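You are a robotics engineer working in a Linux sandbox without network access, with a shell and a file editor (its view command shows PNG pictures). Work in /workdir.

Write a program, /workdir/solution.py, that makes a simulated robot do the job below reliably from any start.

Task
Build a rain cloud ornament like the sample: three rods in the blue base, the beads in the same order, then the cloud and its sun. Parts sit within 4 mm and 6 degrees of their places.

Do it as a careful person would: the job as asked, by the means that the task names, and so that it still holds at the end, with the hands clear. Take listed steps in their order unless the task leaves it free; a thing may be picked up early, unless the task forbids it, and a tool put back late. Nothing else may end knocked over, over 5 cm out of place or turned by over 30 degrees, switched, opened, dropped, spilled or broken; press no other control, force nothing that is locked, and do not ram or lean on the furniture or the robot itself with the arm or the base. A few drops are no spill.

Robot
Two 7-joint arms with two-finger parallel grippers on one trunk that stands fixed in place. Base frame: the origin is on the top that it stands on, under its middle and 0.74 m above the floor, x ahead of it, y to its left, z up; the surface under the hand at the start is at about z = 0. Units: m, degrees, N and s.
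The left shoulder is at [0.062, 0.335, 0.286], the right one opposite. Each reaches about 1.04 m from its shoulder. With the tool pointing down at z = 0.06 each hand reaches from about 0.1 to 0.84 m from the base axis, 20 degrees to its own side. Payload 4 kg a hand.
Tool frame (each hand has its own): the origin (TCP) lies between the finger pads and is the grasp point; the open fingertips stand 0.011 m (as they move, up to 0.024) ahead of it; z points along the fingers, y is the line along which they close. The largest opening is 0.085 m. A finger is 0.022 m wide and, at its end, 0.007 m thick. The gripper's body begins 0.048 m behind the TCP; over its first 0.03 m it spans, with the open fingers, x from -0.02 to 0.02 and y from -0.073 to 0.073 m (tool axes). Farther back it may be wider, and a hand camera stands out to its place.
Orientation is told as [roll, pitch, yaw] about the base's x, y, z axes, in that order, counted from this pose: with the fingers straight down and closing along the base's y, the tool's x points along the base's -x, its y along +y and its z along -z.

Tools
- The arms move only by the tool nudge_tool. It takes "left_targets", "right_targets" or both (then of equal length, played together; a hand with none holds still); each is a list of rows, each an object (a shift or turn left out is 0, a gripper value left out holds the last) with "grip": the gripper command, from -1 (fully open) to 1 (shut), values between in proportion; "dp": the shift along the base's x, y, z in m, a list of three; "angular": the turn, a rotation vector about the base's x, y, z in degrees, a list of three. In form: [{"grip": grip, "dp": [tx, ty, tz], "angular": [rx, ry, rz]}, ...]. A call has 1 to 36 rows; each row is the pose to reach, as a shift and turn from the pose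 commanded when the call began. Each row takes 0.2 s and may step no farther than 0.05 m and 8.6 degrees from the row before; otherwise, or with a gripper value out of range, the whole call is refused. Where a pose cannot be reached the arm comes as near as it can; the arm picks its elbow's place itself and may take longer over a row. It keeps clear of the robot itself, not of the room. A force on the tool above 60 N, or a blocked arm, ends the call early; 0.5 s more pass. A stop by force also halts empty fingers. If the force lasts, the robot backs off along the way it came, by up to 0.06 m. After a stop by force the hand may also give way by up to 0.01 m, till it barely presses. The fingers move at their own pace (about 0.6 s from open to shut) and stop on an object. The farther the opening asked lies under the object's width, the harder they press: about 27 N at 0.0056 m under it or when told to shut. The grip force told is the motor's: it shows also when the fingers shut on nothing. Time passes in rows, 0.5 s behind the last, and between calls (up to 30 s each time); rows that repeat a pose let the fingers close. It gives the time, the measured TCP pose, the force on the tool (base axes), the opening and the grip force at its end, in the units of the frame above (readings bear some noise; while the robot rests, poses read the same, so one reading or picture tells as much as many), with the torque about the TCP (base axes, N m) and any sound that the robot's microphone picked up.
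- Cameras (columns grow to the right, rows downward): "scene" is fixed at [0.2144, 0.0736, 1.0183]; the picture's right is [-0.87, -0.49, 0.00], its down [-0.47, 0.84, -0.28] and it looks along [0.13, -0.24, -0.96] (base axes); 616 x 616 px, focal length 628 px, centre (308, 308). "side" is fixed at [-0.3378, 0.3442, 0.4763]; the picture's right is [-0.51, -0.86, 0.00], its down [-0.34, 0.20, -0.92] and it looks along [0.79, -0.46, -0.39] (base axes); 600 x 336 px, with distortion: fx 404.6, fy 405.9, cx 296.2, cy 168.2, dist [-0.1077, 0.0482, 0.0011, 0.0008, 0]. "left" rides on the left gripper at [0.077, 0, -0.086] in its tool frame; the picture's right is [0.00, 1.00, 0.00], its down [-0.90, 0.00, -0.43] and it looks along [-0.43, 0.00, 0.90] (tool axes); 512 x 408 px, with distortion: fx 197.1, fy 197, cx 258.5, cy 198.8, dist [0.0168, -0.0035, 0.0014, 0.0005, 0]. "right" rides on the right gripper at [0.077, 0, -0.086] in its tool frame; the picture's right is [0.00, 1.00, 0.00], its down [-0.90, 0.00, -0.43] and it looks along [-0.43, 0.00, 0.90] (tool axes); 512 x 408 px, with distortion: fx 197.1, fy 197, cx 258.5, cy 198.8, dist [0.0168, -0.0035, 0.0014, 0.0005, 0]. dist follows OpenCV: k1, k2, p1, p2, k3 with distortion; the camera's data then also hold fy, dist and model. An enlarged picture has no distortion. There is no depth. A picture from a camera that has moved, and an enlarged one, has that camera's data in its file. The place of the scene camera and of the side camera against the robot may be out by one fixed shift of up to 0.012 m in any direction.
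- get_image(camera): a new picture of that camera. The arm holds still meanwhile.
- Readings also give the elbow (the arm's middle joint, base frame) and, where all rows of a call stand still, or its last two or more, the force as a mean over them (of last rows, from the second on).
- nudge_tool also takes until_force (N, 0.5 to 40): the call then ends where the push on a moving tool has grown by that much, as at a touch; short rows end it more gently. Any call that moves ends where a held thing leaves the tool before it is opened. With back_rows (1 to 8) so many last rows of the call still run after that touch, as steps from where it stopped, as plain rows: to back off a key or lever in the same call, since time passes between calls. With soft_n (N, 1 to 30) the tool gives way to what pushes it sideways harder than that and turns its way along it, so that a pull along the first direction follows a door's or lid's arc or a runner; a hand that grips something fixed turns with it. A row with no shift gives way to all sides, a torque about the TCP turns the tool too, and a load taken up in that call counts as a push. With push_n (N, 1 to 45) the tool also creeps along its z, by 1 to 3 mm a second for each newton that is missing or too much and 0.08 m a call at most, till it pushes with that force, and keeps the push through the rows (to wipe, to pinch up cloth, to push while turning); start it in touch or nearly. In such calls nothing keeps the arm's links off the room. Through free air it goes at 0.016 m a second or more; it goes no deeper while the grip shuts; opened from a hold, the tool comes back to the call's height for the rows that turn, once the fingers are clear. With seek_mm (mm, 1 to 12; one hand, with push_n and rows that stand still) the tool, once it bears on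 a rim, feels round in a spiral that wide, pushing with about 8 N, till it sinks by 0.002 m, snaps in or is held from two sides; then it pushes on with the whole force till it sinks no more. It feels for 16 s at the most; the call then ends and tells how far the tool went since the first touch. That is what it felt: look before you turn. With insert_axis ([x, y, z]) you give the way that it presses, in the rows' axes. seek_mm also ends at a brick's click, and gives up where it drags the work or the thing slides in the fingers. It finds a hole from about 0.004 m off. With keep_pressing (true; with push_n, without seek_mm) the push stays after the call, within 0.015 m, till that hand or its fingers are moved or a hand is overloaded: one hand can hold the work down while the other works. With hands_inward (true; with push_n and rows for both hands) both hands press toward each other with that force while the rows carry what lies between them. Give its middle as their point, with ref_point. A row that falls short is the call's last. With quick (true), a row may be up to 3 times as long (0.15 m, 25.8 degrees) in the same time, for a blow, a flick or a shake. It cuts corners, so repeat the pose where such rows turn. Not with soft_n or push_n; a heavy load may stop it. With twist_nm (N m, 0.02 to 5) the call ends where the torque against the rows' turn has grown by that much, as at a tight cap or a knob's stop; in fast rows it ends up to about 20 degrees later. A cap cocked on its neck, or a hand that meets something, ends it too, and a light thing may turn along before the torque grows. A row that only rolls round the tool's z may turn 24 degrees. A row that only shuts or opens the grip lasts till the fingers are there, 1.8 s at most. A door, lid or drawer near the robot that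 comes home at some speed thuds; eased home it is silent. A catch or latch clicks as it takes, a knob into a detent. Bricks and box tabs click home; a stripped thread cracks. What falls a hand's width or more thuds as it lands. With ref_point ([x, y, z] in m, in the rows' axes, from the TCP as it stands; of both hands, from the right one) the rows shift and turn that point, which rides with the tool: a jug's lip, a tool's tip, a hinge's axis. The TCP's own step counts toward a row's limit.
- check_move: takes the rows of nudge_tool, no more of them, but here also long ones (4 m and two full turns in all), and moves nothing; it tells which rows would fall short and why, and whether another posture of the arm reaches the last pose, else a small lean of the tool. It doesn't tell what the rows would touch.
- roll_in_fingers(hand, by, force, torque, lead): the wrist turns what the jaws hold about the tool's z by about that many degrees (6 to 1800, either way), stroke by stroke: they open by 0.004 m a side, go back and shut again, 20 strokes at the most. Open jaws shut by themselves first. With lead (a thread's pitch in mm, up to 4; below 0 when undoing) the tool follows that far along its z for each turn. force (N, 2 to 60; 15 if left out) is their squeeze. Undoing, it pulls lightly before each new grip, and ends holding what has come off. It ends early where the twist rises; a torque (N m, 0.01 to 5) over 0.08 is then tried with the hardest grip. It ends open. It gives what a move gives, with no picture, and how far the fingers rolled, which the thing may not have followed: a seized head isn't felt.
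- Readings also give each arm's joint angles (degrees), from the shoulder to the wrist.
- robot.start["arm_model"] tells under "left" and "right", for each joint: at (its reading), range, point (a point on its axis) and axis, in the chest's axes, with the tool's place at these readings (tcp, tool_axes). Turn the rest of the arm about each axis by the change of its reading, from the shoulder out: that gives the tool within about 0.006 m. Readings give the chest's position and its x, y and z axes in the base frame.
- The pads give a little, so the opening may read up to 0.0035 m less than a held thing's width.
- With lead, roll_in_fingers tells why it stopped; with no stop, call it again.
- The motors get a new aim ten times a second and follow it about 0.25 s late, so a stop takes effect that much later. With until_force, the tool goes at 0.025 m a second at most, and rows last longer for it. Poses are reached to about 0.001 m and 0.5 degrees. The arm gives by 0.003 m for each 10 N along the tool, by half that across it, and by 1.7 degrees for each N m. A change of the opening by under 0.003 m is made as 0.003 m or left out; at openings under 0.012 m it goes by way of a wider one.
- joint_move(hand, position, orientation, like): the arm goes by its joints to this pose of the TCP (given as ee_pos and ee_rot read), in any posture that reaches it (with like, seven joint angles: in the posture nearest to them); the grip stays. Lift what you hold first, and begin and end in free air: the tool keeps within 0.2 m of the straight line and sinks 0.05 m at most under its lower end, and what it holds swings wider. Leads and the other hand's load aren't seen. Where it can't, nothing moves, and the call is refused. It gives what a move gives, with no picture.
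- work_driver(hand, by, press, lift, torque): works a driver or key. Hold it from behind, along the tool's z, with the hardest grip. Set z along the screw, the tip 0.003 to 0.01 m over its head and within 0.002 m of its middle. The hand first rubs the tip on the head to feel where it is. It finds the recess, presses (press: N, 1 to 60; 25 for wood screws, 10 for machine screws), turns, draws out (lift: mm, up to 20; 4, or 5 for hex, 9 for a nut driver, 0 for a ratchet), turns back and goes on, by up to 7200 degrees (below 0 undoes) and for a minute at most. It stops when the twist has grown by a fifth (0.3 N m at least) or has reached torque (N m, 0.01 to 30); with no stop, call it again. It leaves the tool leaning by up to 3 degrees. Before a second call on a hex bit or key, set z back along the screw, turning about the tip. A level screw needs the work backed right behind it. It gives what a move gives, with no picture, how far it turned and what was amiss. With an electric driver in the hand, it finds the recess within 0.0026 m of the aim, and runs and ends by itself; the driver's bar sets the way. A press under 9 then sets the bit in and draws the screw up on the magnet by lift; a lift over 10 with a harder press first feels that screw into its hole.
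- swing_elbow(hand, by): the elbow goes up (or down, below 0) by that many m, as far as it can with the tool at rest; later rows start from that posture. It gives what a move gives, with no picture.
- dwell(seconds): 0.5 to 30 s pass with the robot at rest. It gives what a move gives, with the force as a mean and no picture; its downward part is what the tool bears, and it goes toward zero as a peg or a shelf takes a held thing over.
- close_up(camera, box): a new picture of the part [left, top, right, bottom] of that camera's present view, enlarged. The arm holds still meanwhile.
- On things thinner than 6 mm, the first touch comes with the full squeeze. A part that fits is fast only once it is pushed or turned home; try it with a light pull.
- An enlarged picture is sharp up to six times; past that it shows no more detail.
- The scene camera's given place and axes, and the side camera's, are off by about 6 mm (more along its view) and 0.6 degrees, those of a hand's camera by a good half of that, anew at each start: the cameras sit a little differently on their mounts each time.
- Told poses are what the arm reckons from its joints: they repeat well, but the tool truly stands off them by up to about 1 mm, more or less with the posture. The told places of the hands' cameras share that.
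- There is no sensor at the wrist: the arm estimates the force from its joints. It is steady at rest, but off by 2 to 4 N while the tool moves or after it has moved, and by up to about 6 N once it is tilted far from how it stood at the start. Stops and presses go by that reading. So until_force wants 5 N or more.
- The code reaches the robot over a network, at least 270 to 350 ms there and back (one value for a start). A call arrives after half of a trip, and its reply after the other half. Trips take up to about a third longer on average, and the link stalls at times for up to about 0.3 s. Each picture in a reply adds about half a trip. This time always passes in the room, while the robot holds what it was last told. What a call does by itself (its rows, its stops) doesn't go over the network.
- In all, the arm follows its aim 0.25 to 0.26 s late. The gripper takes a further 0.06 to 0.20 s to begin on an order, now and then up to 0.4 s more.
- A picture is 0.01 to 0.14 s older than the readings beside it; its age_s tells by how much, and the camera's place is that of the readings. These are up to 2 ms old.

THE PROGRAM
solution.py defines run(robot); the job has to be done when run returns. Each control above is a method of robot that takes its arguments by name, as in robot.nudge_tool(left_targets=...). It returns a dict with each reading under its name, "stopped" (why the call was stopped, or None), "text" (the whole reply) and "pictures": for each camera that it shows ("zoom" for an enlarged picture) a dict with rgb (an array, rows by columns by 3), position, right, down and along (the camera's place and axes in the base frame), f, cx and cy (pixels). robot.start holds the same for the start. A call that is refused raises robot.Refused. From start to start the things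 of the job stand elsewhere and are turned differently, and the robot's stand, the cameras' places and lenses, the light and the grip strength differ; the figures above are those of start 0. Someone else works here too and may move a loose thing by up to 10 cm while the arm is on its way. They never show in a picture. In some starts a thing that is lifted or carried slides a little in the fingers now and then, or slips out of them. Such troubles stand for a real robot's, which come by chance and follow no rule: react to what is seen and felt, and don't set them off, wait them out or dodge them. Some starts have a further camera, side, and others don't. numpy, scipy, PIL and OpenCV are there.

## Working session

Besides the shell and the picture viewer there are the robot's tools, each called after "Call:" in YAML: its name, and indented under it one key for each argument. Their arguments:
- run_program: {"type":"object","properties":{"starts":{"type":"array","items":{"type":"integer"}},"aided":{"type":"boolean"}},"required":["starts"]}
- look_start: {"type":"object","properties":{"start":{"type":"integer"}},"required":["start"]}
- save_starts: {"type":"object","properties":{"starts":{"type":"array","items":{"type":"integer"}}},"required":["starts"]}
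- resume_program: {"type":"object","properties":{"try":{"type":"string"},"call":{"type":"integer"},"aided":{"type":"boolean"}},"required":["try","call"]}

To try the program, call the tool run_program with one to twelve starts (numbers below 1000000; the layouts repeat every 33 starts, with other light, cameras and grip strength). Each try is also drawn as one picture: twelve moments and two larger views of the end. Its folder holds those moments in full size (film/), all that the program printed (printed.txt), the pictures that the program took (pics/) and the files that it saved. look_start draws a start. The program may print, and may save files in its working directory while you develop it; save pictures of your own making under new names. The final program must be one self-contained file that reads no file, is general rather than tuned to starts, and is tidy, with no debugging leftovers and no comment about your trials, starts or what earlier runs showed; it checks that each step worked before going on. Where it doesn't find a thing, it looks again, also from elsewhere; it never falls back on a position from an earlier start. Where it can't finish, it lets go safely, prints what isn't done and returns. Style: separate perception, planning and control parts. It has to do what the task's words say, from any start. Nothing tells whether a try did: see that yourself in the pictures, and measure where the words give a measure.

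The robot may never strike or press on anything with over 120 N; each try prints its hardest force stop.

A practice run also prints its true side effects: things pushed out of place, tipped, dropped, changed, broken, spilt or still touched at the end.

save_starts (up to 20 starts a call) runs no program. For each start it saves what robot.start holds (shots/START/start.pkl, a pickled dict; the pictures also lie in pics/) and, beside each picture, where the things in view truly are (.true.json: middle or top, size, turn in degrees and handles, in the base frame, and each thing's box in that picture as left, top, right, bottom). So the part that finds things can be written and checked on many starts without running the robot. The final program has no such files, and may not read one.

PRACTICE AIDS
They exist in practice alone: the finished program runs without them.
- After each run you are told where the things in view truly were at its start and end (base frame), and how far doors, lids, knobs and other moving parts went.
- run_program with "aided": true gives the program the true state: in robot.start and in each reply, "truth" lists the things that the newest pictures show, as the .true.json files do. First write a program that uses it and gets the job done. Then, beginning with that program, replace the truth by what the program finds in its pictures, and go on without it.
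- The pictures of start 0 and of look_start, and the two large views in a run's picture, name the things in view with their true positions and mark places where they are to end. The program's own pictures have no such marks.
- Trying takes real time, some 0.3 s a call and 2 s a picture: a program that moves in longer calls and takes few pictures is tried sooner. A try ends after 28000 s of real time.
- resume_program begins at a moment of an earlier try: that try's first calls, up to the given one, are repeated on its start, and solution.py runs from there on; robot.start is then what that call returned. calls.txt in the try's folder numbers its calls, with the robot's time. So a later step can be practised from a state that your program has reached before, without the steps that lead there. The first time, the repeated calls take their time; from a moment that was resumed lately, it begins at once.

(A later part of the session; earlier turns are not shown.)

```bash
cd /workdir && ls && ls runs 2>/dev/null | tail -5; grep -v '\[\] picks' /tmp/monte0 | tail -40; wc -l /tmp/monte0; pgrep -af monte; wc -l src/*
```

```text
__pycache__
build.sh
dev
pics
runs
shots
solution.py
src
start0
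view
026_start146
026_start147
026_start161
026_start164
026_start197
16 024_start114 43 ['blue bead (no blue bead was found)'] picks 11 ["SETBACK the blue bead is out of the hands' reach"] [('bead', [283.0, 191.0], 111), ('bead', [-2.0, 275.0], 0), ('bead', [155.0, -112.0], 0)]
32 025_start128 35 ['teal bead (no teal bead was found)'] picks 10 ["SETBACK the teal bead is out of the hands' reach"] [('bead', [151.0, -101.0], 0), ('bead', [260.0, 102.0], 111), ('bead', [-81.0, 44.0], 0)]
38 023_start110 52 ['cloud (no cloud was found)'] picks 12 ["SETBACK the cloud is out of the hands' reach"] [('bead', [355.0, 115.0], 0), ('cloud', [79.0, -430.0], 0), ('bead', [-17.0, -233.0], 0)]
47 023_start102 64 ['white bead (no white bead was found)'] picks 10 ["SETBACK the white bead is out of the hands' reach"] [('bead', [86.0, 405.0], 0), ('bead', [258.0, 431.0], 0), ('bead', [374.0, 134.0], 0)]
49 023_start102 46 ['white bead (no white bead was found)'] picks 9 ["SETBACK the white bead is out of the hands' reach"] [('bead', [77.0, 407.0], 0), ('bead', [286.0, 517.0], 0), ('bead', [249.0, 443.0], 111)]
65 023_start105 57 ['blue bead (no blue bead was found)'] picks 12 ["SETBACK the blue bead is out of the hands' reach"] [('bead', [454.0, -44.0], 111), ('bead', [-111.0, -3.0], 0), ('bead', [264.0, -81.0], 111)]
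86 025_start131 50 ['teal bead (no teal bead was found)'] picks 10 ["SETBACK the teal bead is out of the hands' reach"] [('bead', [-141.0, 270.0], 0), ('bead', [83.0, -1.0], 111), ('cloud', [436.0, -78.0], 0)]
90 /tmp/monte0
   154 src/00_head.py
    87 src/05_shapes.py
    46 src/06_models.py
   237 src/10_fit.py
   342 src/12_scene.py
   500 src/20_planning.py
   215 src/30_control.py
   630 src/40_job.py
  2211 total
```

```bash
cd /workdir && cat src/40_job.py
```

```text
# ======================================================================================
# The job
# ======================================================================================


class Lookout:
    """Takes the hands' cameras to where they can tell what the scene doesn't know yet."""

    # Azimuths to choose from, and slants, of the looks at a place where something went wrong.
    CLOSE_BY = [((0, 90, 180, 270), 5), ((45, 225), 35), ((135, 315), 35)]
    # High postures (inward pan, stoop, bend, nod, roll): a first round, then views from elsewhere.
    ROUND = [(45, -5, 85, 5), (90, -5, 85, 5), (-10, -5, 85, 12)]
    ELSEWHERE = [(20, 15, 70, 5), (60, 15, 70, 5), (-50, -5, 85, 10), (90, -5, 85, 0, 70), (90, -5, 85, 0, -70),
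                 (0, 10, 75, 0, 90), (0, 10, 75, 0, -90), (45, 25, 65, 0, 90), (45, 25, 65, 0, -90)]

    def __init__(self, arms):
        self.arms, self.hands, self.scene = arms, arms.hands, arms.scene
        self.surveyed = False
        self.letdowns = []  # points at which a close look did not show what was expected
        self.bead_colours = Counter()  # as the sample has them

    def missing(self):
        """The kinds of which fewer things are known than there must be."""
        known = self.scene.things + [hand.load for hand in self.hands if hand.load]
        short = Counter(Scene.COUNTS) - Counter(thing.kind for thing in known)
        short["bead"] += len(self.bead_colours - Counter(thing.colour for thing in known))
        return list(+short)

    def onto(self, view, subject=None):
        """A view in which all known things but its subject may be in the way."""
        loads = [Thing(hand.load.kind, hand.aim @ hand.load.pose) for hand in self.hands if hand.load]
        return view.past([thing for thing in self.scene.things if thing is not subject] + loads)

    def first_survey(self):
        for hand in self.hands:
            seated = self._calibrate(hand)
            self.arms.draw_in(hand)
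            if not (self._calibrate(hand) or seated):
                raise Setback(f"the {hand.name} camera doesn't see its fingers")
        for hand in self.hands:
            views = hand.panorama()
            hand.camera.cast = colour_cast(views, self.scene.table_points())
            self.scan(hand, views)
        for hand in self.hands:
            for form in self.ROUND[1:]:
                self._scan_from(hand, form)
        self.surveyed = True

    @staticmethod
    def _calibrate(hand):
        return hand.opening > WIDE_OPEN - MM and calibrate(hand.view_of(outline_points("fingers", hand.pose), 8 * MM))

    def search(self, needed, around=None):
        """Looks from one place after another until nothing is missing, or at least nothing needed."""
        for azimuths, slant in self.CLOSE_BY:
            if around is not None and self.missing():
                with contextlib.suppress(Setback):
                    hand = self.look_at(around, 0.36, azimuths, slant)
                    self.scan(hand, hand.panorama())
        for forms, sought in ((self.ROUND, Scene.COUNTS), (self.ELSEWHERE, needed)):
            for hand, form in itertools.product(sorted(self.hands, key=lambda h: h.pose[2, 3]), forms):
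                if any(kind in sought for kind in self.missing()):
                    self._scan_from(hand, form)

    def _scan_from(self, hand, form):
        joints = high_posture(hand.arm, *form)
        if self.arms.space(hand).gaps(joints)[0] > 0.015:
            with contextlib.suppress(Setback):
                self.arms.go(hand, joints)
                self.scan(hand, hand.panorama())

    def scan(self, hand, views):
        """Adds the missing things that these views suggest and that an enlarged view confirms."""
        self.scene.map_table(views)
        self.recheck([thing for thing in self.scene.all("bead", *Scene.PATCHES) if thing.seat is None], views)
        for kind in self.missing():
            if kind in Scene.PATCHES:
                self._scan_large(hand, views, kind)
        if self.scene.one("holder") and {"rod", "sun"} & set(self.missing()):
            self._scan_holder(hand, views)
        if "bead" in self.missing():
            self._scan_beads(hand, views)
        for kind in self.missing() if self.surveyed else ():
            if kind in ("rod", "cloud", "sun"):
                self._scan_fallen(hand, views, kind)
        note('scan', hand.name, 'missing', self.missing(), len(self.scene.all('bead')), things=[(t.kind, t.pose, t.colour, t.seat) for t in self.scene.things], open=self.scene.open_points)  # DEV

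    def _scan_large(self, hand, views, kind):
        for rough in self.scene.large_spots(kind, views)[:2]:
            view = hand.view_of(outline_points(kind, rough.pose), 0.015)
            match = locate(SHAPES[kind], [rough.pose, rough.pose @ turn(z=180)], [view], RESTING, 6 * MM, 1.5 * MM)
            note('  large', kind, round(rough.quality, 2), round(match.quality, 2), view.frames(outline_points(kind, match.pose)).mean().round(2), fit=(kind, match.pose))  # DEV
            if match.quality > 0.6 and view.frames(outline_points(kind, match.pose)).mean() > 0.6:
                self.scene.add(Thing(kind, match.pose))
                return

    def _scan_holder(self, hand, views):
        holder = self.scene.one("holder")
        if not any(view.frames(holder.middle) for view in views):
            return
        places = [("rod", holder.pose @ rod) for rod in RODS_IN_HOLDER] + [("sun", holder.pose @ SUN_IN_HOLDER)]
        view = hand.view_of(np.vstack([outline_points(HEADS[kind], pose) for kind, pose in places]), 0.015)
        for kind, pose in places:
            refuted = sum(length(point - pose[:3, 3]) < 0.01 for point in self.letdowns) > 1
            if kind in self.missing() and not refuted and not self.scene.near(pose[:3, 3], [kind], 0.015):
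                match = locate(SHAPES[HEADS[kind]], [pose], [view], Freedom((4, 4, 1), (1, 1, 2)), 6 * MM, 0.7 * MM)
                note('  in holder', kind, round(match.quality, 2), match.count, fit=(HEADS[kind], match.pose))  # DEV
                if match.quality > 0.4:
                    self.scene.add(Thing(kind, pose))

    def _scan_beads(self, hand, views):
        enlarged = []
        for spot in self.scene.round_spots(views)[:14]:
            if not any(self.scene.in_sight(spot, view) for view in views):
                continue
            view = next((view for view in enlarged if view.frames(spot, 45)), None)
            if view is None:
                view = hand.view_of(spot, 0.06)
                enlarged = enlarged[-2:] + [view]
            match = locate_bead(spot, self.scene.floor(spot), [view], 6 * MM, MM)
            bead = Thing("bead", match.pose, bead_colour(match.pose, [view]))
            note('  bead', bead.colour, round(match.quality, 2), bead.middle * 1000, round(bead.lean), fit=('bead', match.pose))  # DEV
            if match.quality > 0.58 and self.scene.in_sight(bead.middle, view):
                self.scene.add(bead)

    def _scan_fallen(self, hand, views, kind):
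        matches = [locate(SHAPES[kind], [rough.pose], [hand.view_of(outline_points(kind, rough.pose), 0.03)],
                          FALLEN, 4 * MM, MM) for rough in self.scene.fallen_spots(kind, views)[:3]]
        for rough in best_first(matches)[:1]:
            points, close = outline_points(kind, rough.pose), []
            face = rough.pose[:3, 1] * np.sign(rough.pose[:3, 1] @ (hand.pose[:3, 3] - points[0]))
            aspect = ([bearing(face)], 40) if kind == "sun" and face[2] < 0.5 else self.CLOSE_BY[0]
            hand = self.look_at(points.mean(axis=0), 0.22, *aspect)
            aside, here = 0.02 * unit(np.cross(rough.pose[:3, 2 if kind == "rod" else 0], UP)), hand.aim
            for side in (1, -1):
                hand.move(shift(*(side * aside)) @ here)
                view = self.onto(hand.view_of(points, 0.03))
                close.append((view.by_tint() if kind == "rod" else view).without_edges(self.scene.things))
            match = pin_down(kind, rough.pose, close)
            note('  fallen', kind, round(rough.quality, 2), round(match.quality, 2), match.count, Thing(kind, match.pose).middle * 1000, round(Thing(kind, match.pose).lean, 1), fit=(kind, match.pose), rough=rough.pose, known=[(t.kind, t.pose) for t in self.scene.things])  # DEV
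            if match.quality > (0.5 if kind == "sun" else 0.6):
                self.scene.add(Thing(kind, match.pose))

    def look_at(self, point, distance, azimuths, slant):
        """Brings an empty hand's camera to face a point; gives that hand."""
        options = [(*plan_look(self.arms.space(hand), hand.posture(), point, distance, azimuths, slant), hand)
                   for hand in self.hands if not hand.load]
        for _, joints, hand in sorted(options, key=lambda option: option[0]):
            if joints is not None:
                with contextlib.suppress(Setback):
                    self.arms.go(hand, joints)
                    return hand
        raise Setback("there is no place to look from")

    def side_views(self, pose, points, distance):
        """Yields hands with their views of points, from the near and the far long side of a pose by turns."""
        sides = (-90, 90) if pose[:3, 1] @ pose[:3, 3] > 0 else (90, -90)
        for slant, side in itertools.product((50, 35, 62), sides):
            with contextlib.suppress(Setback):
                hand = self.look_at(points.mean(axis=0), distance, [bearing(pose[:3, 0]) + side], slant)
                yield hand, hand.view_of(points, 0.015)

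    def read_sample(self):
        """The sample's bead colours, rod by rod from the bottom up, and the side of its lettering."""
        sample = self.scene.one("sample")
        for _, view in self.side_views(sample.pose, outline_points("sample", sample.pose), 0.3):
            match = locate(SHAPES["sample"], [sample.pose, sample.pose @ turn(z=180)], [view], RESTING, 8 * MM, MM)
            base = match.pose @ BASE_IN_SAMPLE
            order = [[bead_colour(base @ bead_seat(rod, level), [view]) for level in range(3)] for rod in range(3)]
            front = lettered_side(base, [view])
            at_hand = [bead.colour for bead in self.scene.all("bead")]
            plausible = all(sum(order, []).count(colour) >= min(at_hand.count(colour), 3) for colour in at_hand)
            note('sample', round(match.quality, 2), order, front, plausible, fit=('sample', match.pose))  # DEV
            if match.quality > 0.5 and front and plausible:
                sample.pose, self.bead_colours = match.pose, Counter(sum(order, []))
                return order, front
        raise Setback("the sample could not be read")

    def orient_base(self, front):
        """Turns the base's frame so that its lettering is on the same side as the sample's."""
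        base = self.scene.one("base")
        for _, view in self.side_views(base.pose, outline_points("base", base.pose), 0.27):
            self.measure(base, view)
            side = lettered_side(base.pose, [view])
            note('base side', side, bearing(base.pose[:3, 0]))  # DEV
            if side:
                self.scene.update(base, base.pose @ turn(z=0 if side == front else 180))
                return
        raise Setback("the base's lettering could not be seen")

    def measure(self, thing, view):
        """Corrects a thing's pose from a close view; forgets the thing if it is no longer there."""
        view = self.onto(view, thing)
        if thing.kind == "bead":
            match = locate_bead(thing.middle, self.scene.floor(thing.middle), [view], 9 * MM, MM)
        elif thing.kind in HEADS:
            shape = SHAPES[HEADS[thing.kind] if thing.lean < 30 else thing.kind]
            view = view.by_tint() if shape is SHAPES["rod"] else view
            match = locate(shape, [thing.pose], [view], Freedom((9, 9, 0.5), (0.3, 0.3, 3)), 8 * MM, 0.5 * MM)
        else:
            flips = (0, 180) if thing.kind == "cloud" else (0,)
            guesses = [thing.pose @ turn(z=flip + yaw) for flip in flips for yaw in (0, -1.5, 1.5)]
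            match = locate(SHAPES[thing.kind], guesses, [view], RESTING, 8 * MM, MM)
        note('measure', thing, round(match.quality, 2), match.count, (match.pose - thing.pose)[:3, 3] * 1000, 'z', round(match.pose[2, 3] * 1000, 1), 'lean', round(Thing('bead', match.pose).lean), fit=(thing.kind, match.pose))  # DEV
        if match.quality < 0.5:
            self.scene.forget(thing)
            self.letdowns.append(thing.pose[:3, 3])
            raise Setback(f"the {thing} is not where it was")
        self.scene.update(thing, match.pose)
        if thing.kind == "bead":
            thing.colour = bead_colour(match.pose, [view])

    def recheck(self, things, views):
        """Forgets those things that the views show to be gone; gives the poses of those seen well."""
        seen = {}
        for thing in things:
            match = locate(SHAPES[thing.kind], [thing.pose], [self.onto(view, thing) for view in views],
                           Freedom((5, 5, 0.5), (0.1, 0.1, 2)), 6 * MM, 1.5 * MM)
            if match.count > 45: note('  near', thing, round(match.quality, 2), match.count, (match.pose - thing.pose)[:3, 3] * 1000, fit=(thing.kind, match.pose))  # DEV
            if match.count > 45 and match.quality > 0.55:
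                seen[thing] = match.pose
            elif match.count > 45 and match.quality < 0.3:
                self.scene.forget(thing)
        return seen

    def check_around(self, hand, centre):
        """Makes sure that the things near one are where they were, and corrects their poses."""
        near = self.scene.near(centre.middle, ("bead", *Scene.PATCHES), 0.08)
        near = [thing for thing in near if thing is not centre]
        if near:
            view = hand.view_of(np.vstack([outline_points(thing.kind, thing.pose) for thing in near]), 0.01)
            for thing, pose in self.recheck(near, [view]).items():
                self.scene.update(thing, pose)
        for thing in near:
            if thing not in self.scene.things:
                raise Setback(f"the {thing} is not where it was")

    def measure_load(self, hand):
        """Corrects the pose of a held thing; tells whether it was made out."""
        views, here = [], hand.aim
        if hand.load.kind == "rod":  # it shows so little that it has to be seen against two backgrounds
            hand.move(raised(here, 0.025))
            views.append(hand.view_of_load())
            hand.move(here)
        views.append(hand.view_of_load())
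        match = locate_held(hand.load, views, 0.0)
        if match.quality < 0.6 and hand.load.kind != "bead":
            lower = locate_held(hand.load, views, 18 * MM)
            match = lower if lower.quality > match.quality + 0.1 else match
        note('held', hand.load, round(match.quality, 2), match.count, (match.pose - hand.load.pose)[:3, 3] * 1000, turn_between(hand.load.pose, match.pose), 'w', hand.opening, fit=(hand.load.kind, views[-1].tool @ match.pose), prior=hand.load.pose)  # DEV
< truncated lines 253-347 >
        try:
            filled = self.lookout.inspect(seats)
        except Setback as setback:
            return [f"the last check ({setback})"]
        return [f"{seat} (not seen in its place)" for seat in seats if seat not in filled]

    def stand_clear(self):
        for hand in self.hands:
            if hand.load:
                self.put_back(hand)
            self.arms.withdraw(hand, 0.3)

    def fill(self, seat):
        """Brings a part to its seat, whatever goes wrong on the way; else gives the last setback."""
        trouble, spot, unsure = None, None, False
        for _ in range(self.ATTEMPTS):
            try:
                hand = next((hand for hand in self.hands if hand.load), None)
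                self.find_base(spot)
                if unsure and not hand and self.lookout.inspect([seat]):
                    return self.record(seat)
                if trouble:
                    self.lookout.search([] if hand or self.scene.loose(seat.kind, seat.colour) else [seat.kind], spot)
                    if not hand and not self.scene.loose(seat.kind, seat.colour):
                        return Setback(f"no {seat} was found")
                    self.find_base(spot)
                unsure = False
                hand = hand or self.fetch(seat)
                unsure = True
                self.fit(hand, seat)
                if self.lookout.sees_seated(seat, hand):
                    return self.record(seat)
                raise Setback(f"the {seat} is not seen in its place")
            except Setback as setback:
                note('SETBACK', setback, scene=[(t.kind, t.pose, t.colour, t.seat) for t in self.scene.things])  # DEV
                trouble, spot = setback, min(self.hands, key=lambda hand: hand.pose[2, 3]).pose[:3, 3] * (1, 1, 0)
                self.recover()
        return trouble

    def record(self, seat):
        self.scene.add(Thing(seat.kind, self.scene.one("base").pose @ seat.pose, seat.colour, seat.pose))

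    def recover(self):
        for hand in self.hands:
            if hand.load and not hand.holding():
                hand.load = None
            if hand.pose[2, 3] < 0.2:
                self.arms.withdraw(hand, 0.22)

    def find_base(self, around):
        if not self.scene.one("base"):
            self.lookout.search(["base"], around)
        base = self.scene.one("base")
        if not base:
            raise Setback("the base was not found")
        if base is not self.oriented_base:
            self.lookout.orient_base(self.front)
            self.oriented_base = base

    def choose(self, things, goals, hands, leeway=0.0):
        """The hand and the transfer that bring one of these things to a goal best, or None."""
        for step in (15, 4):
            options = []
            for hand, thing in itertools.product(hands, things):
                room = self.arms.room(hand, [thing], leeway)
                plan = plan_transfer(hand.arm, room, thing, goals, hand.posture(), step)
                if plan:
                    options.append((plan.cost + 2 * hand.pose[2, 3] + 5 * self.outings[hand, thing], hand, plan))
            if options:
                return min(options, key=lambda option: option[0])[1:]
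        return None

    def fetch(self, seat):
        """Takes a part for a seat in a way that lets it be put there; gives the hand that holds it."""
        for _ in range(6):
            parts = self.scene.loose(seat.kind, seat.colour)
            if not parts:
                raise Setback(f"no {seat} was found")
            parts = [part for part in parts if self.scene.near(part.middle, ["base"], 0.02)] or parts
            goals = seat.goals(self.scene.one("base").pose)
            choice = self.choose(parts, goals, self.hands)
            if not choice:
                self.rearrange(parts, goals)
            elif self.take(*choice, goals):
                return choice[0]
        raise Setback(f"no {seat} can be taken")

    def stopovers(self, kind, goals):
        """Goals on the table from which one more transfer would bring a part to one of these goals."""
        found, rooms = [], {hand: self.arms.room(hand) for hand in self.hands}
        for pose in free_rests(kind, self.scene.room(), [hand.arm for hand in self.hands]):
            plans = [plan_transfer(hand.arm, room, Thing(kind, pose), goals, hand.posture(),
                                   worst_hold=2.5 if kind == "bead" else np.inf) for hand, room in rooms.items()]
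            if any(plans):
                found.append((min(plan.cost for plan in plans if plan), pose))
        found.sort(key=lambda option: option[0])
        standing = [(cost, pose) for cost, pose in found if pose[2, 2] > 0.7]
        lying = [(cost, pose) for cost, pose in found if pose[2, 2] <= 0.7]
        kept = found if kind in ("cloud", "sun") else standing[:3] + lying[:4]  # a few do for a round part
        return [goal for cost, pose in kept for goal in resting_goals(kind, pose, cost - found[0][0])]

    def bead_stands(self):
        """Goals for a bead on free spots of the table, where it had best be upright."""
        poses = free_rests("bead", self.scene.room(), [hand.arm for hand in self.hands])
        return [goal for pose in poses for goal in resting_goals("bead", pose, 3 - 3 * pose[2, 2])]

    def rearrange(self, parts, goals):
        """Moves one of these parts to where it is fewer transfers from the goals, or else a bead out of the way."""
        for _ in range(2):
            goals = self.stopovers(parts[0].kind, goals)
            if self.shift_to(parts, goals):
                return
        for bead in self.scene.near(parts[0].middle, ["bead"], 0.15):
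            if self.shift_to([bead], self.bead_stands()):
                return
        self.scene.forget(parts[0])
        raise Setback(f"the {parts[0]} is out of the hands' reach")

    def shift_to(self, things, goals):
        """Sets about moving one of these things to a goal on the table; tells whether there was a way."""
        choice = self.choose(things, goals, self.hands)
        if choice and self.take(*choice, goals):
            self.set_down(choice[0], goals)
        return bool(choice)

    def take(self, hand, plan, goals):
        """Looks at a thing from close by and picks it up; tells whether the plan still held."""
        thing, colour, lean = plan.thing, plan.thing.colour, plan.thing.lean
        self.outings[hand, thing] += 1
        for _ in range(3):
            note('PLAN', thing, hand.name, round(plan.cost, 1), 'slant', round(angle_between(plan.pick[:3, 2], -UP)), 'open', plan.opening, thing.middle * 1000)  # DEV
            hand.grip(plan.opening)
            self.arms.go_to(hand, raised(plan.pick, PICK_RISE))
            self.lookout.check_around(hand, thing)
            self.lookout.measure(thing, hand.view_of(outline_points(thing.kind, thing.pose), 0.014))
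            choice = self.choose([thing], goals, [hand], 0.005)
            if not choice or thing.colour != colour or abs(thing.lean - lean) > 30:
                return False
            plan = choice[1]
            if length(turn_between(hand.aim, plan.pick)) < 8:
                break
        self.scene.forget(thing)
        self.pick_up(hand, plan)
        return True

    def pick_up(self, hand, plan):
        thing, above = plan.thing, raised(plan.pick, PICK_RISE)
        if length(turn_between(hand.aim, above)) >= 8:
            self.arms.go_to(hand, above)
        approach = straight_line(hand.aim, above) + straight_line(above, raised(plan.pick, 0.036), 0.02)
        free = hand.follow(approach, plan.opening) and hand.feel(raised(plan.pick, 2 * MM * plan.hold.grazing), 4 * MM)
        if free and plan.hold.grazing:
            free = hand.feel(raised(plan.pick, -7 * MM), MM)
        if not free:
            if hand.pose[2, 3] - plan.pick[2, 3] > 2.5 * MM:
                raise Setback(f"the fingers met something on their way to the {thing}")
            advance = fingertip_reach(plan.hold.width) - fingertip_reach(plan.opening)
            hand.move(raised(hand.aim, advance - 0.7 * MM if plan.hold.grazing else MM))
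        self.origin = plan.pick @ plan.hold.pose
        felt_floor = plan.hold.grazing and not free and abs(thing.lean - 90) < 2
        grasp = inverse(raised(plan.pick, -0.8 * MM if felt_floor else hand.aim[2, 3] - plan.pick[2, 3])) @ self.origin
        hand.grip(0.0)
        note('grip', hand.opening, (hand.pose - plan.pick)[:3, 3] * 1000)  # DEV
        low, high = (21 * MM, 31 * MM) if thing.kind == "bead" else plan.hold.width + np.array([-4, 2]) * MM
        if not low < hand.opening < high:
            hand.grip(plan.opening)
            raise Setback(f"the fingers did not close on the {thing}")
        hand.load = Thing(thing.kind, grasp, thing.colour)
        if not hand.move(above, 0.02) or not hand.holding():
            raise Setback(f"the {thing} did not come along")

    def plan_release(self, hand, goals):
        """The pose at which the held thing is best let go."""
        for leeway in (0.0, 0.008):
            room = self.arms.room(hand, leeway=leeway)
            target = plan_put(hand.arm, room, hand.load.pose, hand.opening, goals, hand.posture())[1]
            if target is not None:
                return target
        return None

    def let_go(self, hand, rise):
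        hand.grip(hand.opening + RELEASE_GAP)
        hand.load = None
        if abs(hand.aim[2, 1]) > 0.7:  # one finger is under the thing
            hand.move(hand.aim @ shift(z=-0.022), 6 * MM)
        hand.move(raised(hand.aim, rise))

    def set_down(self, hand, goals):
        """Stands the held thing on the table and looks at how it came to rest."""
        target = self.plan_release(hand, goals)
        thing = Thing(hand.load.kind, self.origin if target is None else target, hand.load.colour)
        tool = thing.pose @ inverse(hand.load.pose)
        self.arms.go_to(hand, raised(tool, PICK_RISE))
        if hand.move(raised(tool, 0.036)):
            hand.feel(tool, 3 * MM)
        self.let_go(hand, PICK_RISE)
        self.scene.add(thing)
        self.lookout.measure(thing, hand.view_of(outline_points(thing.kind, thing.pose), 0.014))

    def put_back(self, hand):
        with contextlib.suppress(Setback):
            self.set_down(hand, self.bead_stands() if hand.load.kind == "bead" else [])

    def peek(self, hand, seat, target):
        """The tool pose near a seat from which the camera sees both the part and where it goes."""
        base = self.scene.one("base").pose
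        over = raised(target, (base @ seat.pose - target)[2, 3] + seat.entry + Seat.HOVER) @ inverse(hand.load.pose)
        offsets = np.vstack([(0, 0)] + [circle(0, 0, radius * MM, 12) for radius in (12, 20, 30, 45, 70, 100, 140)])
        poses = np.array([shift(*offset) @ over for offset in offsets])
        joints = hand.arm.joints(poses)
        gaps = self.arms.space(hand, leeway=0.005).gaps(joints)
        hindrance = np.maximum(8 - gaps / MM, 0) / 4 + np.maximum(-2 - hand.arm.slack(joints), 0)
        hindrance[1:] = np.maximum.accumulate(hindrance[1:].reshape(-1, 12)).ravel()
        scores = (3 * hand.would_see(poses, place(base, seat.mouth())) - length(offsets) / 0.08 - hindrance
                  + 6 * np.minimum(hand.would_see(poses, outline_points("base", base)), 0.6))
        return poses[scores.argmax()]

    def fit(self, hand, seat):
        """Puts the held part in its seat, feeling around for the mouth if it meets a rim."""
        for probe in self.PROBES[:1] if crosswise(hand.load) else self.PROBES:
            target, mouth = self.line_up(hand, seat)
            if self.insert(hand, seat, shift(*probe) @ target, mouth):
                return
        self.give_up(hand, f"the {seat} did not go in")

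    def line_up(self, hand, seat):
        """Holds the part over its seat and measures both; gives its pose to be and the mouth's offset."""
        base = self.scene.one("base")
        for attempt in itertools.count():
            target = self.plan_release(hand, seat.goals(base.pose))
            if target is None:
                self.give_up(hand, f"the {seat} can't be brought to its place as it is held")
            pose = self.peek(hand, seat, target)
            if attempt and length(turn_between(hand.aim, pose)) < 8 or attempt == 3:
                break
            self.arms.go_to(hand, raised(pose, self.SAG))
            seen = self.lookout.measure_load(hand)
            if not hand.holding():
                raise Setback(f"the {seat} slipped out")
            if not seen and seat.kind == "bead":
                self.give_up(hand, f"the {seat} has turned in the fingers")
        self.arms.go_to(hand, pose)
        in_base = inverse(base.pose) @ target
        mouth = self.lookout.measure_mouth(hand, seat)
        return base.pose @ in_base, mouth

    def give_up(self, hand, reason):
        """Puts the held part down, so that it can be taken afresh."""
        self.put_back(hand)
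        raise Setback(reason)

    def insert(self, hand, seat, target, mouth):
        """Slides the held part into its seat by touch and lets it go; tells whether it left the hand."""
        lift = target[2, 3] - (self.scene.one("base").pose @ seat.pose)[2, 3]
        grasp = inverse(hand.load.pose)
        entry = mouth @ raised(target, seat.entry - lift) @ grasp
        home = (mouth @ target if seat.kind == "sun" else target) @ grasp
        end = home if seat.kind == "bead" else raised(home, -10 * MM)
        over = raised(entry, max(hand.aim[2, 3] - entry[2, 3], 8 * MM))
        start = raised(hand.aim, over[2, 3] - hand.aim[2, 3])
        approach = [start, *straight_line(start, over, 0.015), over, *straight_line(over, raised(entry, 5 * MM))]
        free = hand.follow(approach) and hand.feel(raised(entry, -6 * MM), 1.5 * MM)
        if free and entry[2, 3] - home[2, 3] > 0.02:
            free = hand.feel(raised(home, 5 * MM), 5 * MM)
        free = free and hand.feel(end, 1.5 * MM)
        if entry[2, 3] - hand.pose[2, 3] > 5 * MM and hand.pose[2, 3] - home[2, 3] > 2.5 * MM and hand.holding():
            free = hand.feel(end, 1.5 * MM, force=18)
        depth = entry[2, 3] - hand.pose[2, 3]
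        note('insert', seat, 'lift', round(lift * 1000), 'depth', round(depth * 1000, 1), 'short', round((hand.pose[2, 3] - home[2, 3]) * 1000, 1), free)  # DEV
        if hand.holding() and (depth < min(0.6 * seat.entry, 0.015) or free and seat.kind in ("cloud", "sun")):
            hand.move(raised(hand.aim, max(depth, 0) + Seat.HOVER))
            return False
        self.let_go(hand, max(depth + Seat.HOVER, 0.055))
        return True


def run(robot):
    builder = Builder(robot)
    try:
        left = builder.build()
    finally:
        builder.stand_clear()
    print("Not done: " + ", ".join(left) if left else "The ornament is built.")
```

```bash
cd /workdir && sed -n 250,350p src/40_job.py
```

```text
            lower = locate_held(hand.load, views, 18 * MM)
            match = lower if lower.quality > match.quality + 0.1 else match
        note('held', hand.load, round(match.quality, 2), match.count, (match.pose - hand.load.pose)[:3, 3] * 1000, turn_between(hand.load.pose, match.pose), 'w', hand.opening, fit=(hand.load.kind, views[-1].tool @ match.pose), prior=hand.load.pose)  # DEV
        seen = match.quality > (0.35 if hand.load.kind == "rod" else 0.45)
        if seen:
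            hand.load.pose = match.pose
        return seen

    def measure_mouth(self, hand, seat):
        """The displacement of what a part goes into or onto from where the base alone would have it."""
        base = self.scene.one("base")
        if seat.kind == "rod" or hand.would_see([hand.aim], outline_points("base", base.pose))[0] > 0.2:
            self.measure(base, hand.view_of(outline_points("base", base.pose), 0.012))
        if seat.kind == "rod":
            return np.eye(4)
        if seat.kind == "sun":
            cloud = base.pose @ CLOUD_SEAT
            view = self.onto(hand.view_of(place(cloud, SLOT), 0.035), self.scene.one("cloud"))
            match = locate(SHAPES["cloud"], [cloud], [view], Freedom((4, 4, 0.4), (0.5, 0.3, 2)), 4 * MM, 0.4 * MM)
            note('mouth cloud', round(match.quality, 2), match.count, (inverse(cloud) @ match.pose)[:3, 3] * 1000, turn_between(cloud, match.pose), fit=('cloud', match.pose))  # DEV
            if match.quality < 0.35:
                raise Setback("the cloud's slot is not to be seen")
            return match.pose @ inverse(cloud)
        rods = [rod.pose for rod in self.scene.fitted()
                if rod.kind == "rod" and (seat.kind == "cloud" or abs(rod.seat[0, 3] - seat.pose[0, 3]) < MM)]
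        tips = np.array([place(rod, (0, 0, ROD_LENGTH)) for rod in rods])
        view = hand.view_of(tips, 0.015)
        matches = [locate(SHAPES["rod tip"], [rod], [view], Freedom((3, 3, 0.1), (0.5, 0.5, 0.1)), 3 * MM, 0.3 * MM)
                   for rod in rods]
        offsets = [place(match.pose, (0, 0, ROD_LENGTH)) - tip
                   for match, tip in zip(matches, tips) if match.quality > 0.35]
        for match in matches: note('mouth rod', round(match.quality, 2), match.count, np.array(offsets).ravel() * 1000, fit=('rod tip', match.pose))  # DEV
        return shift(*(np.min(offsets, axis=0) + np.max(offsets, axis=0)) / 2) if offsets else np.eye(4)

    def shows_seated(self, seat, view):
        """Whether a view shows a part of the right kind and colour in a seat."""
        pose = self.scene.one("base").pose @ seat.pose
        shape = SHAPES[HEADS.get(seat.kind, seat.kind)]
        view = self.onto(view, next((part for part in self.scene.things if part.seat is seat.pose), None))
        match = locate(shape, [pose], [view], Freedom((2, 2, 2), (2, 2, 2)), 4 * MM, 0.6 * MM)
        middle = shape.edges[:, 0].mean(axis=0)
        note('seated?', seat, round(match.quality, 2), match.count, (place(match.pose, middle) - place(pose, middle)) * 1000, turn_between(pose, match.pose), fit=(seat.kind, match.pose))  # DEV
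        return (match.quality > 0.42 and length(place(match.pose, middle) - place(pose, middle)) < 4 * MM
                and length(turn_between(pose, match.pose)) < 6
                and (seat.kind != "bead" or bead_colour(match.pose, [view]) == seat.colour))

    def sees_seated(self, seat, hand):
        """The same for a new view, enlarged to just that seat."""
        pose = self.scene.one("base").pose @ seat.pose
        return self.shows_seated(seat, hand.view_of(outline_points(seat.kind, pose), 0.015))

    def inspect(self, seats):
        """Those of some seats that are seen to be filled, from at most two side views."""
        base, filled = self.scene.one("base"), []
        points = np.vstack([outline_points(seat.kind, base.pose @ seat.pose) for seat in seats]
                           + [outline_points("base", base.pose)])
        for hand, view in itertools.islice(self.side_views(base.pose, points, 0.27), 2):
            self.measure(base, view)
            filled += [seat for seat in seats
                       if seat not in filled and (self.shows_seated(seat, view) or self.sees_seated(seat, hand))]
            if len(filled) == len(seats):
                break
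        return filled


class Builder:
    """Puts the ornament together, part by part."""

    ATTEMPTS = 10
    SAG = 18 * MM  # room that is left under a part until it is seen not to have slid down
    PROBES = np.vstack([(0, 0), (0, 0), circle(0, 0, 1.5, 5), circle(0, 0, 3.2, 7)]) * MM  # offsets tried at a mouth

    def __init__(self, robot):
        self.hands = [Hand(robot, name) for name in ("left", "right")]
        around = [circle(*hand.arm.shoulder[:2], 0.14, 16) for hand in self.hands]
        around += [circle(*hand.pose[:2, 3], 0.05, 16) for hand in self.hands]
        self.scene = Scene(list(MAST_SOLIDS), np.vstack(around))
        self.arms = Arms(self.hands, self.scene)
        self.lookout = Lookout(self.arms)
        self.front = self.oriented_base = self.origin = None
        self.outings = Counter()  # how often each hand has set out for each thing

    def build(self):
        """Does the job; gives a list of what is not done."""
        try:
            self.lookout.first_survey()
            self.lookout.search(Scene.COUNTS)
            if not self.scene.one("sample"):
                raise Setback("the sample was not found")
            order, self.front = self.lookout.read_sample()
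        except Setback as setback:
            return [f"the whole ornament ({setback})"]
        seats = plan_seats(order)
        for number, seat in enumerate(seats):
            trouble = self.fill(seat)
            if trouble:
                return [f"{seat} ({trouble})", *map(str, seats[number + 1:])]
        seats = [seat for seat in seats if seat.kind != "rod"]  # by now the rods show only by what they carry
        try:
            filled = self.lookout.inspect(seats)
        except Setback as setback:
```

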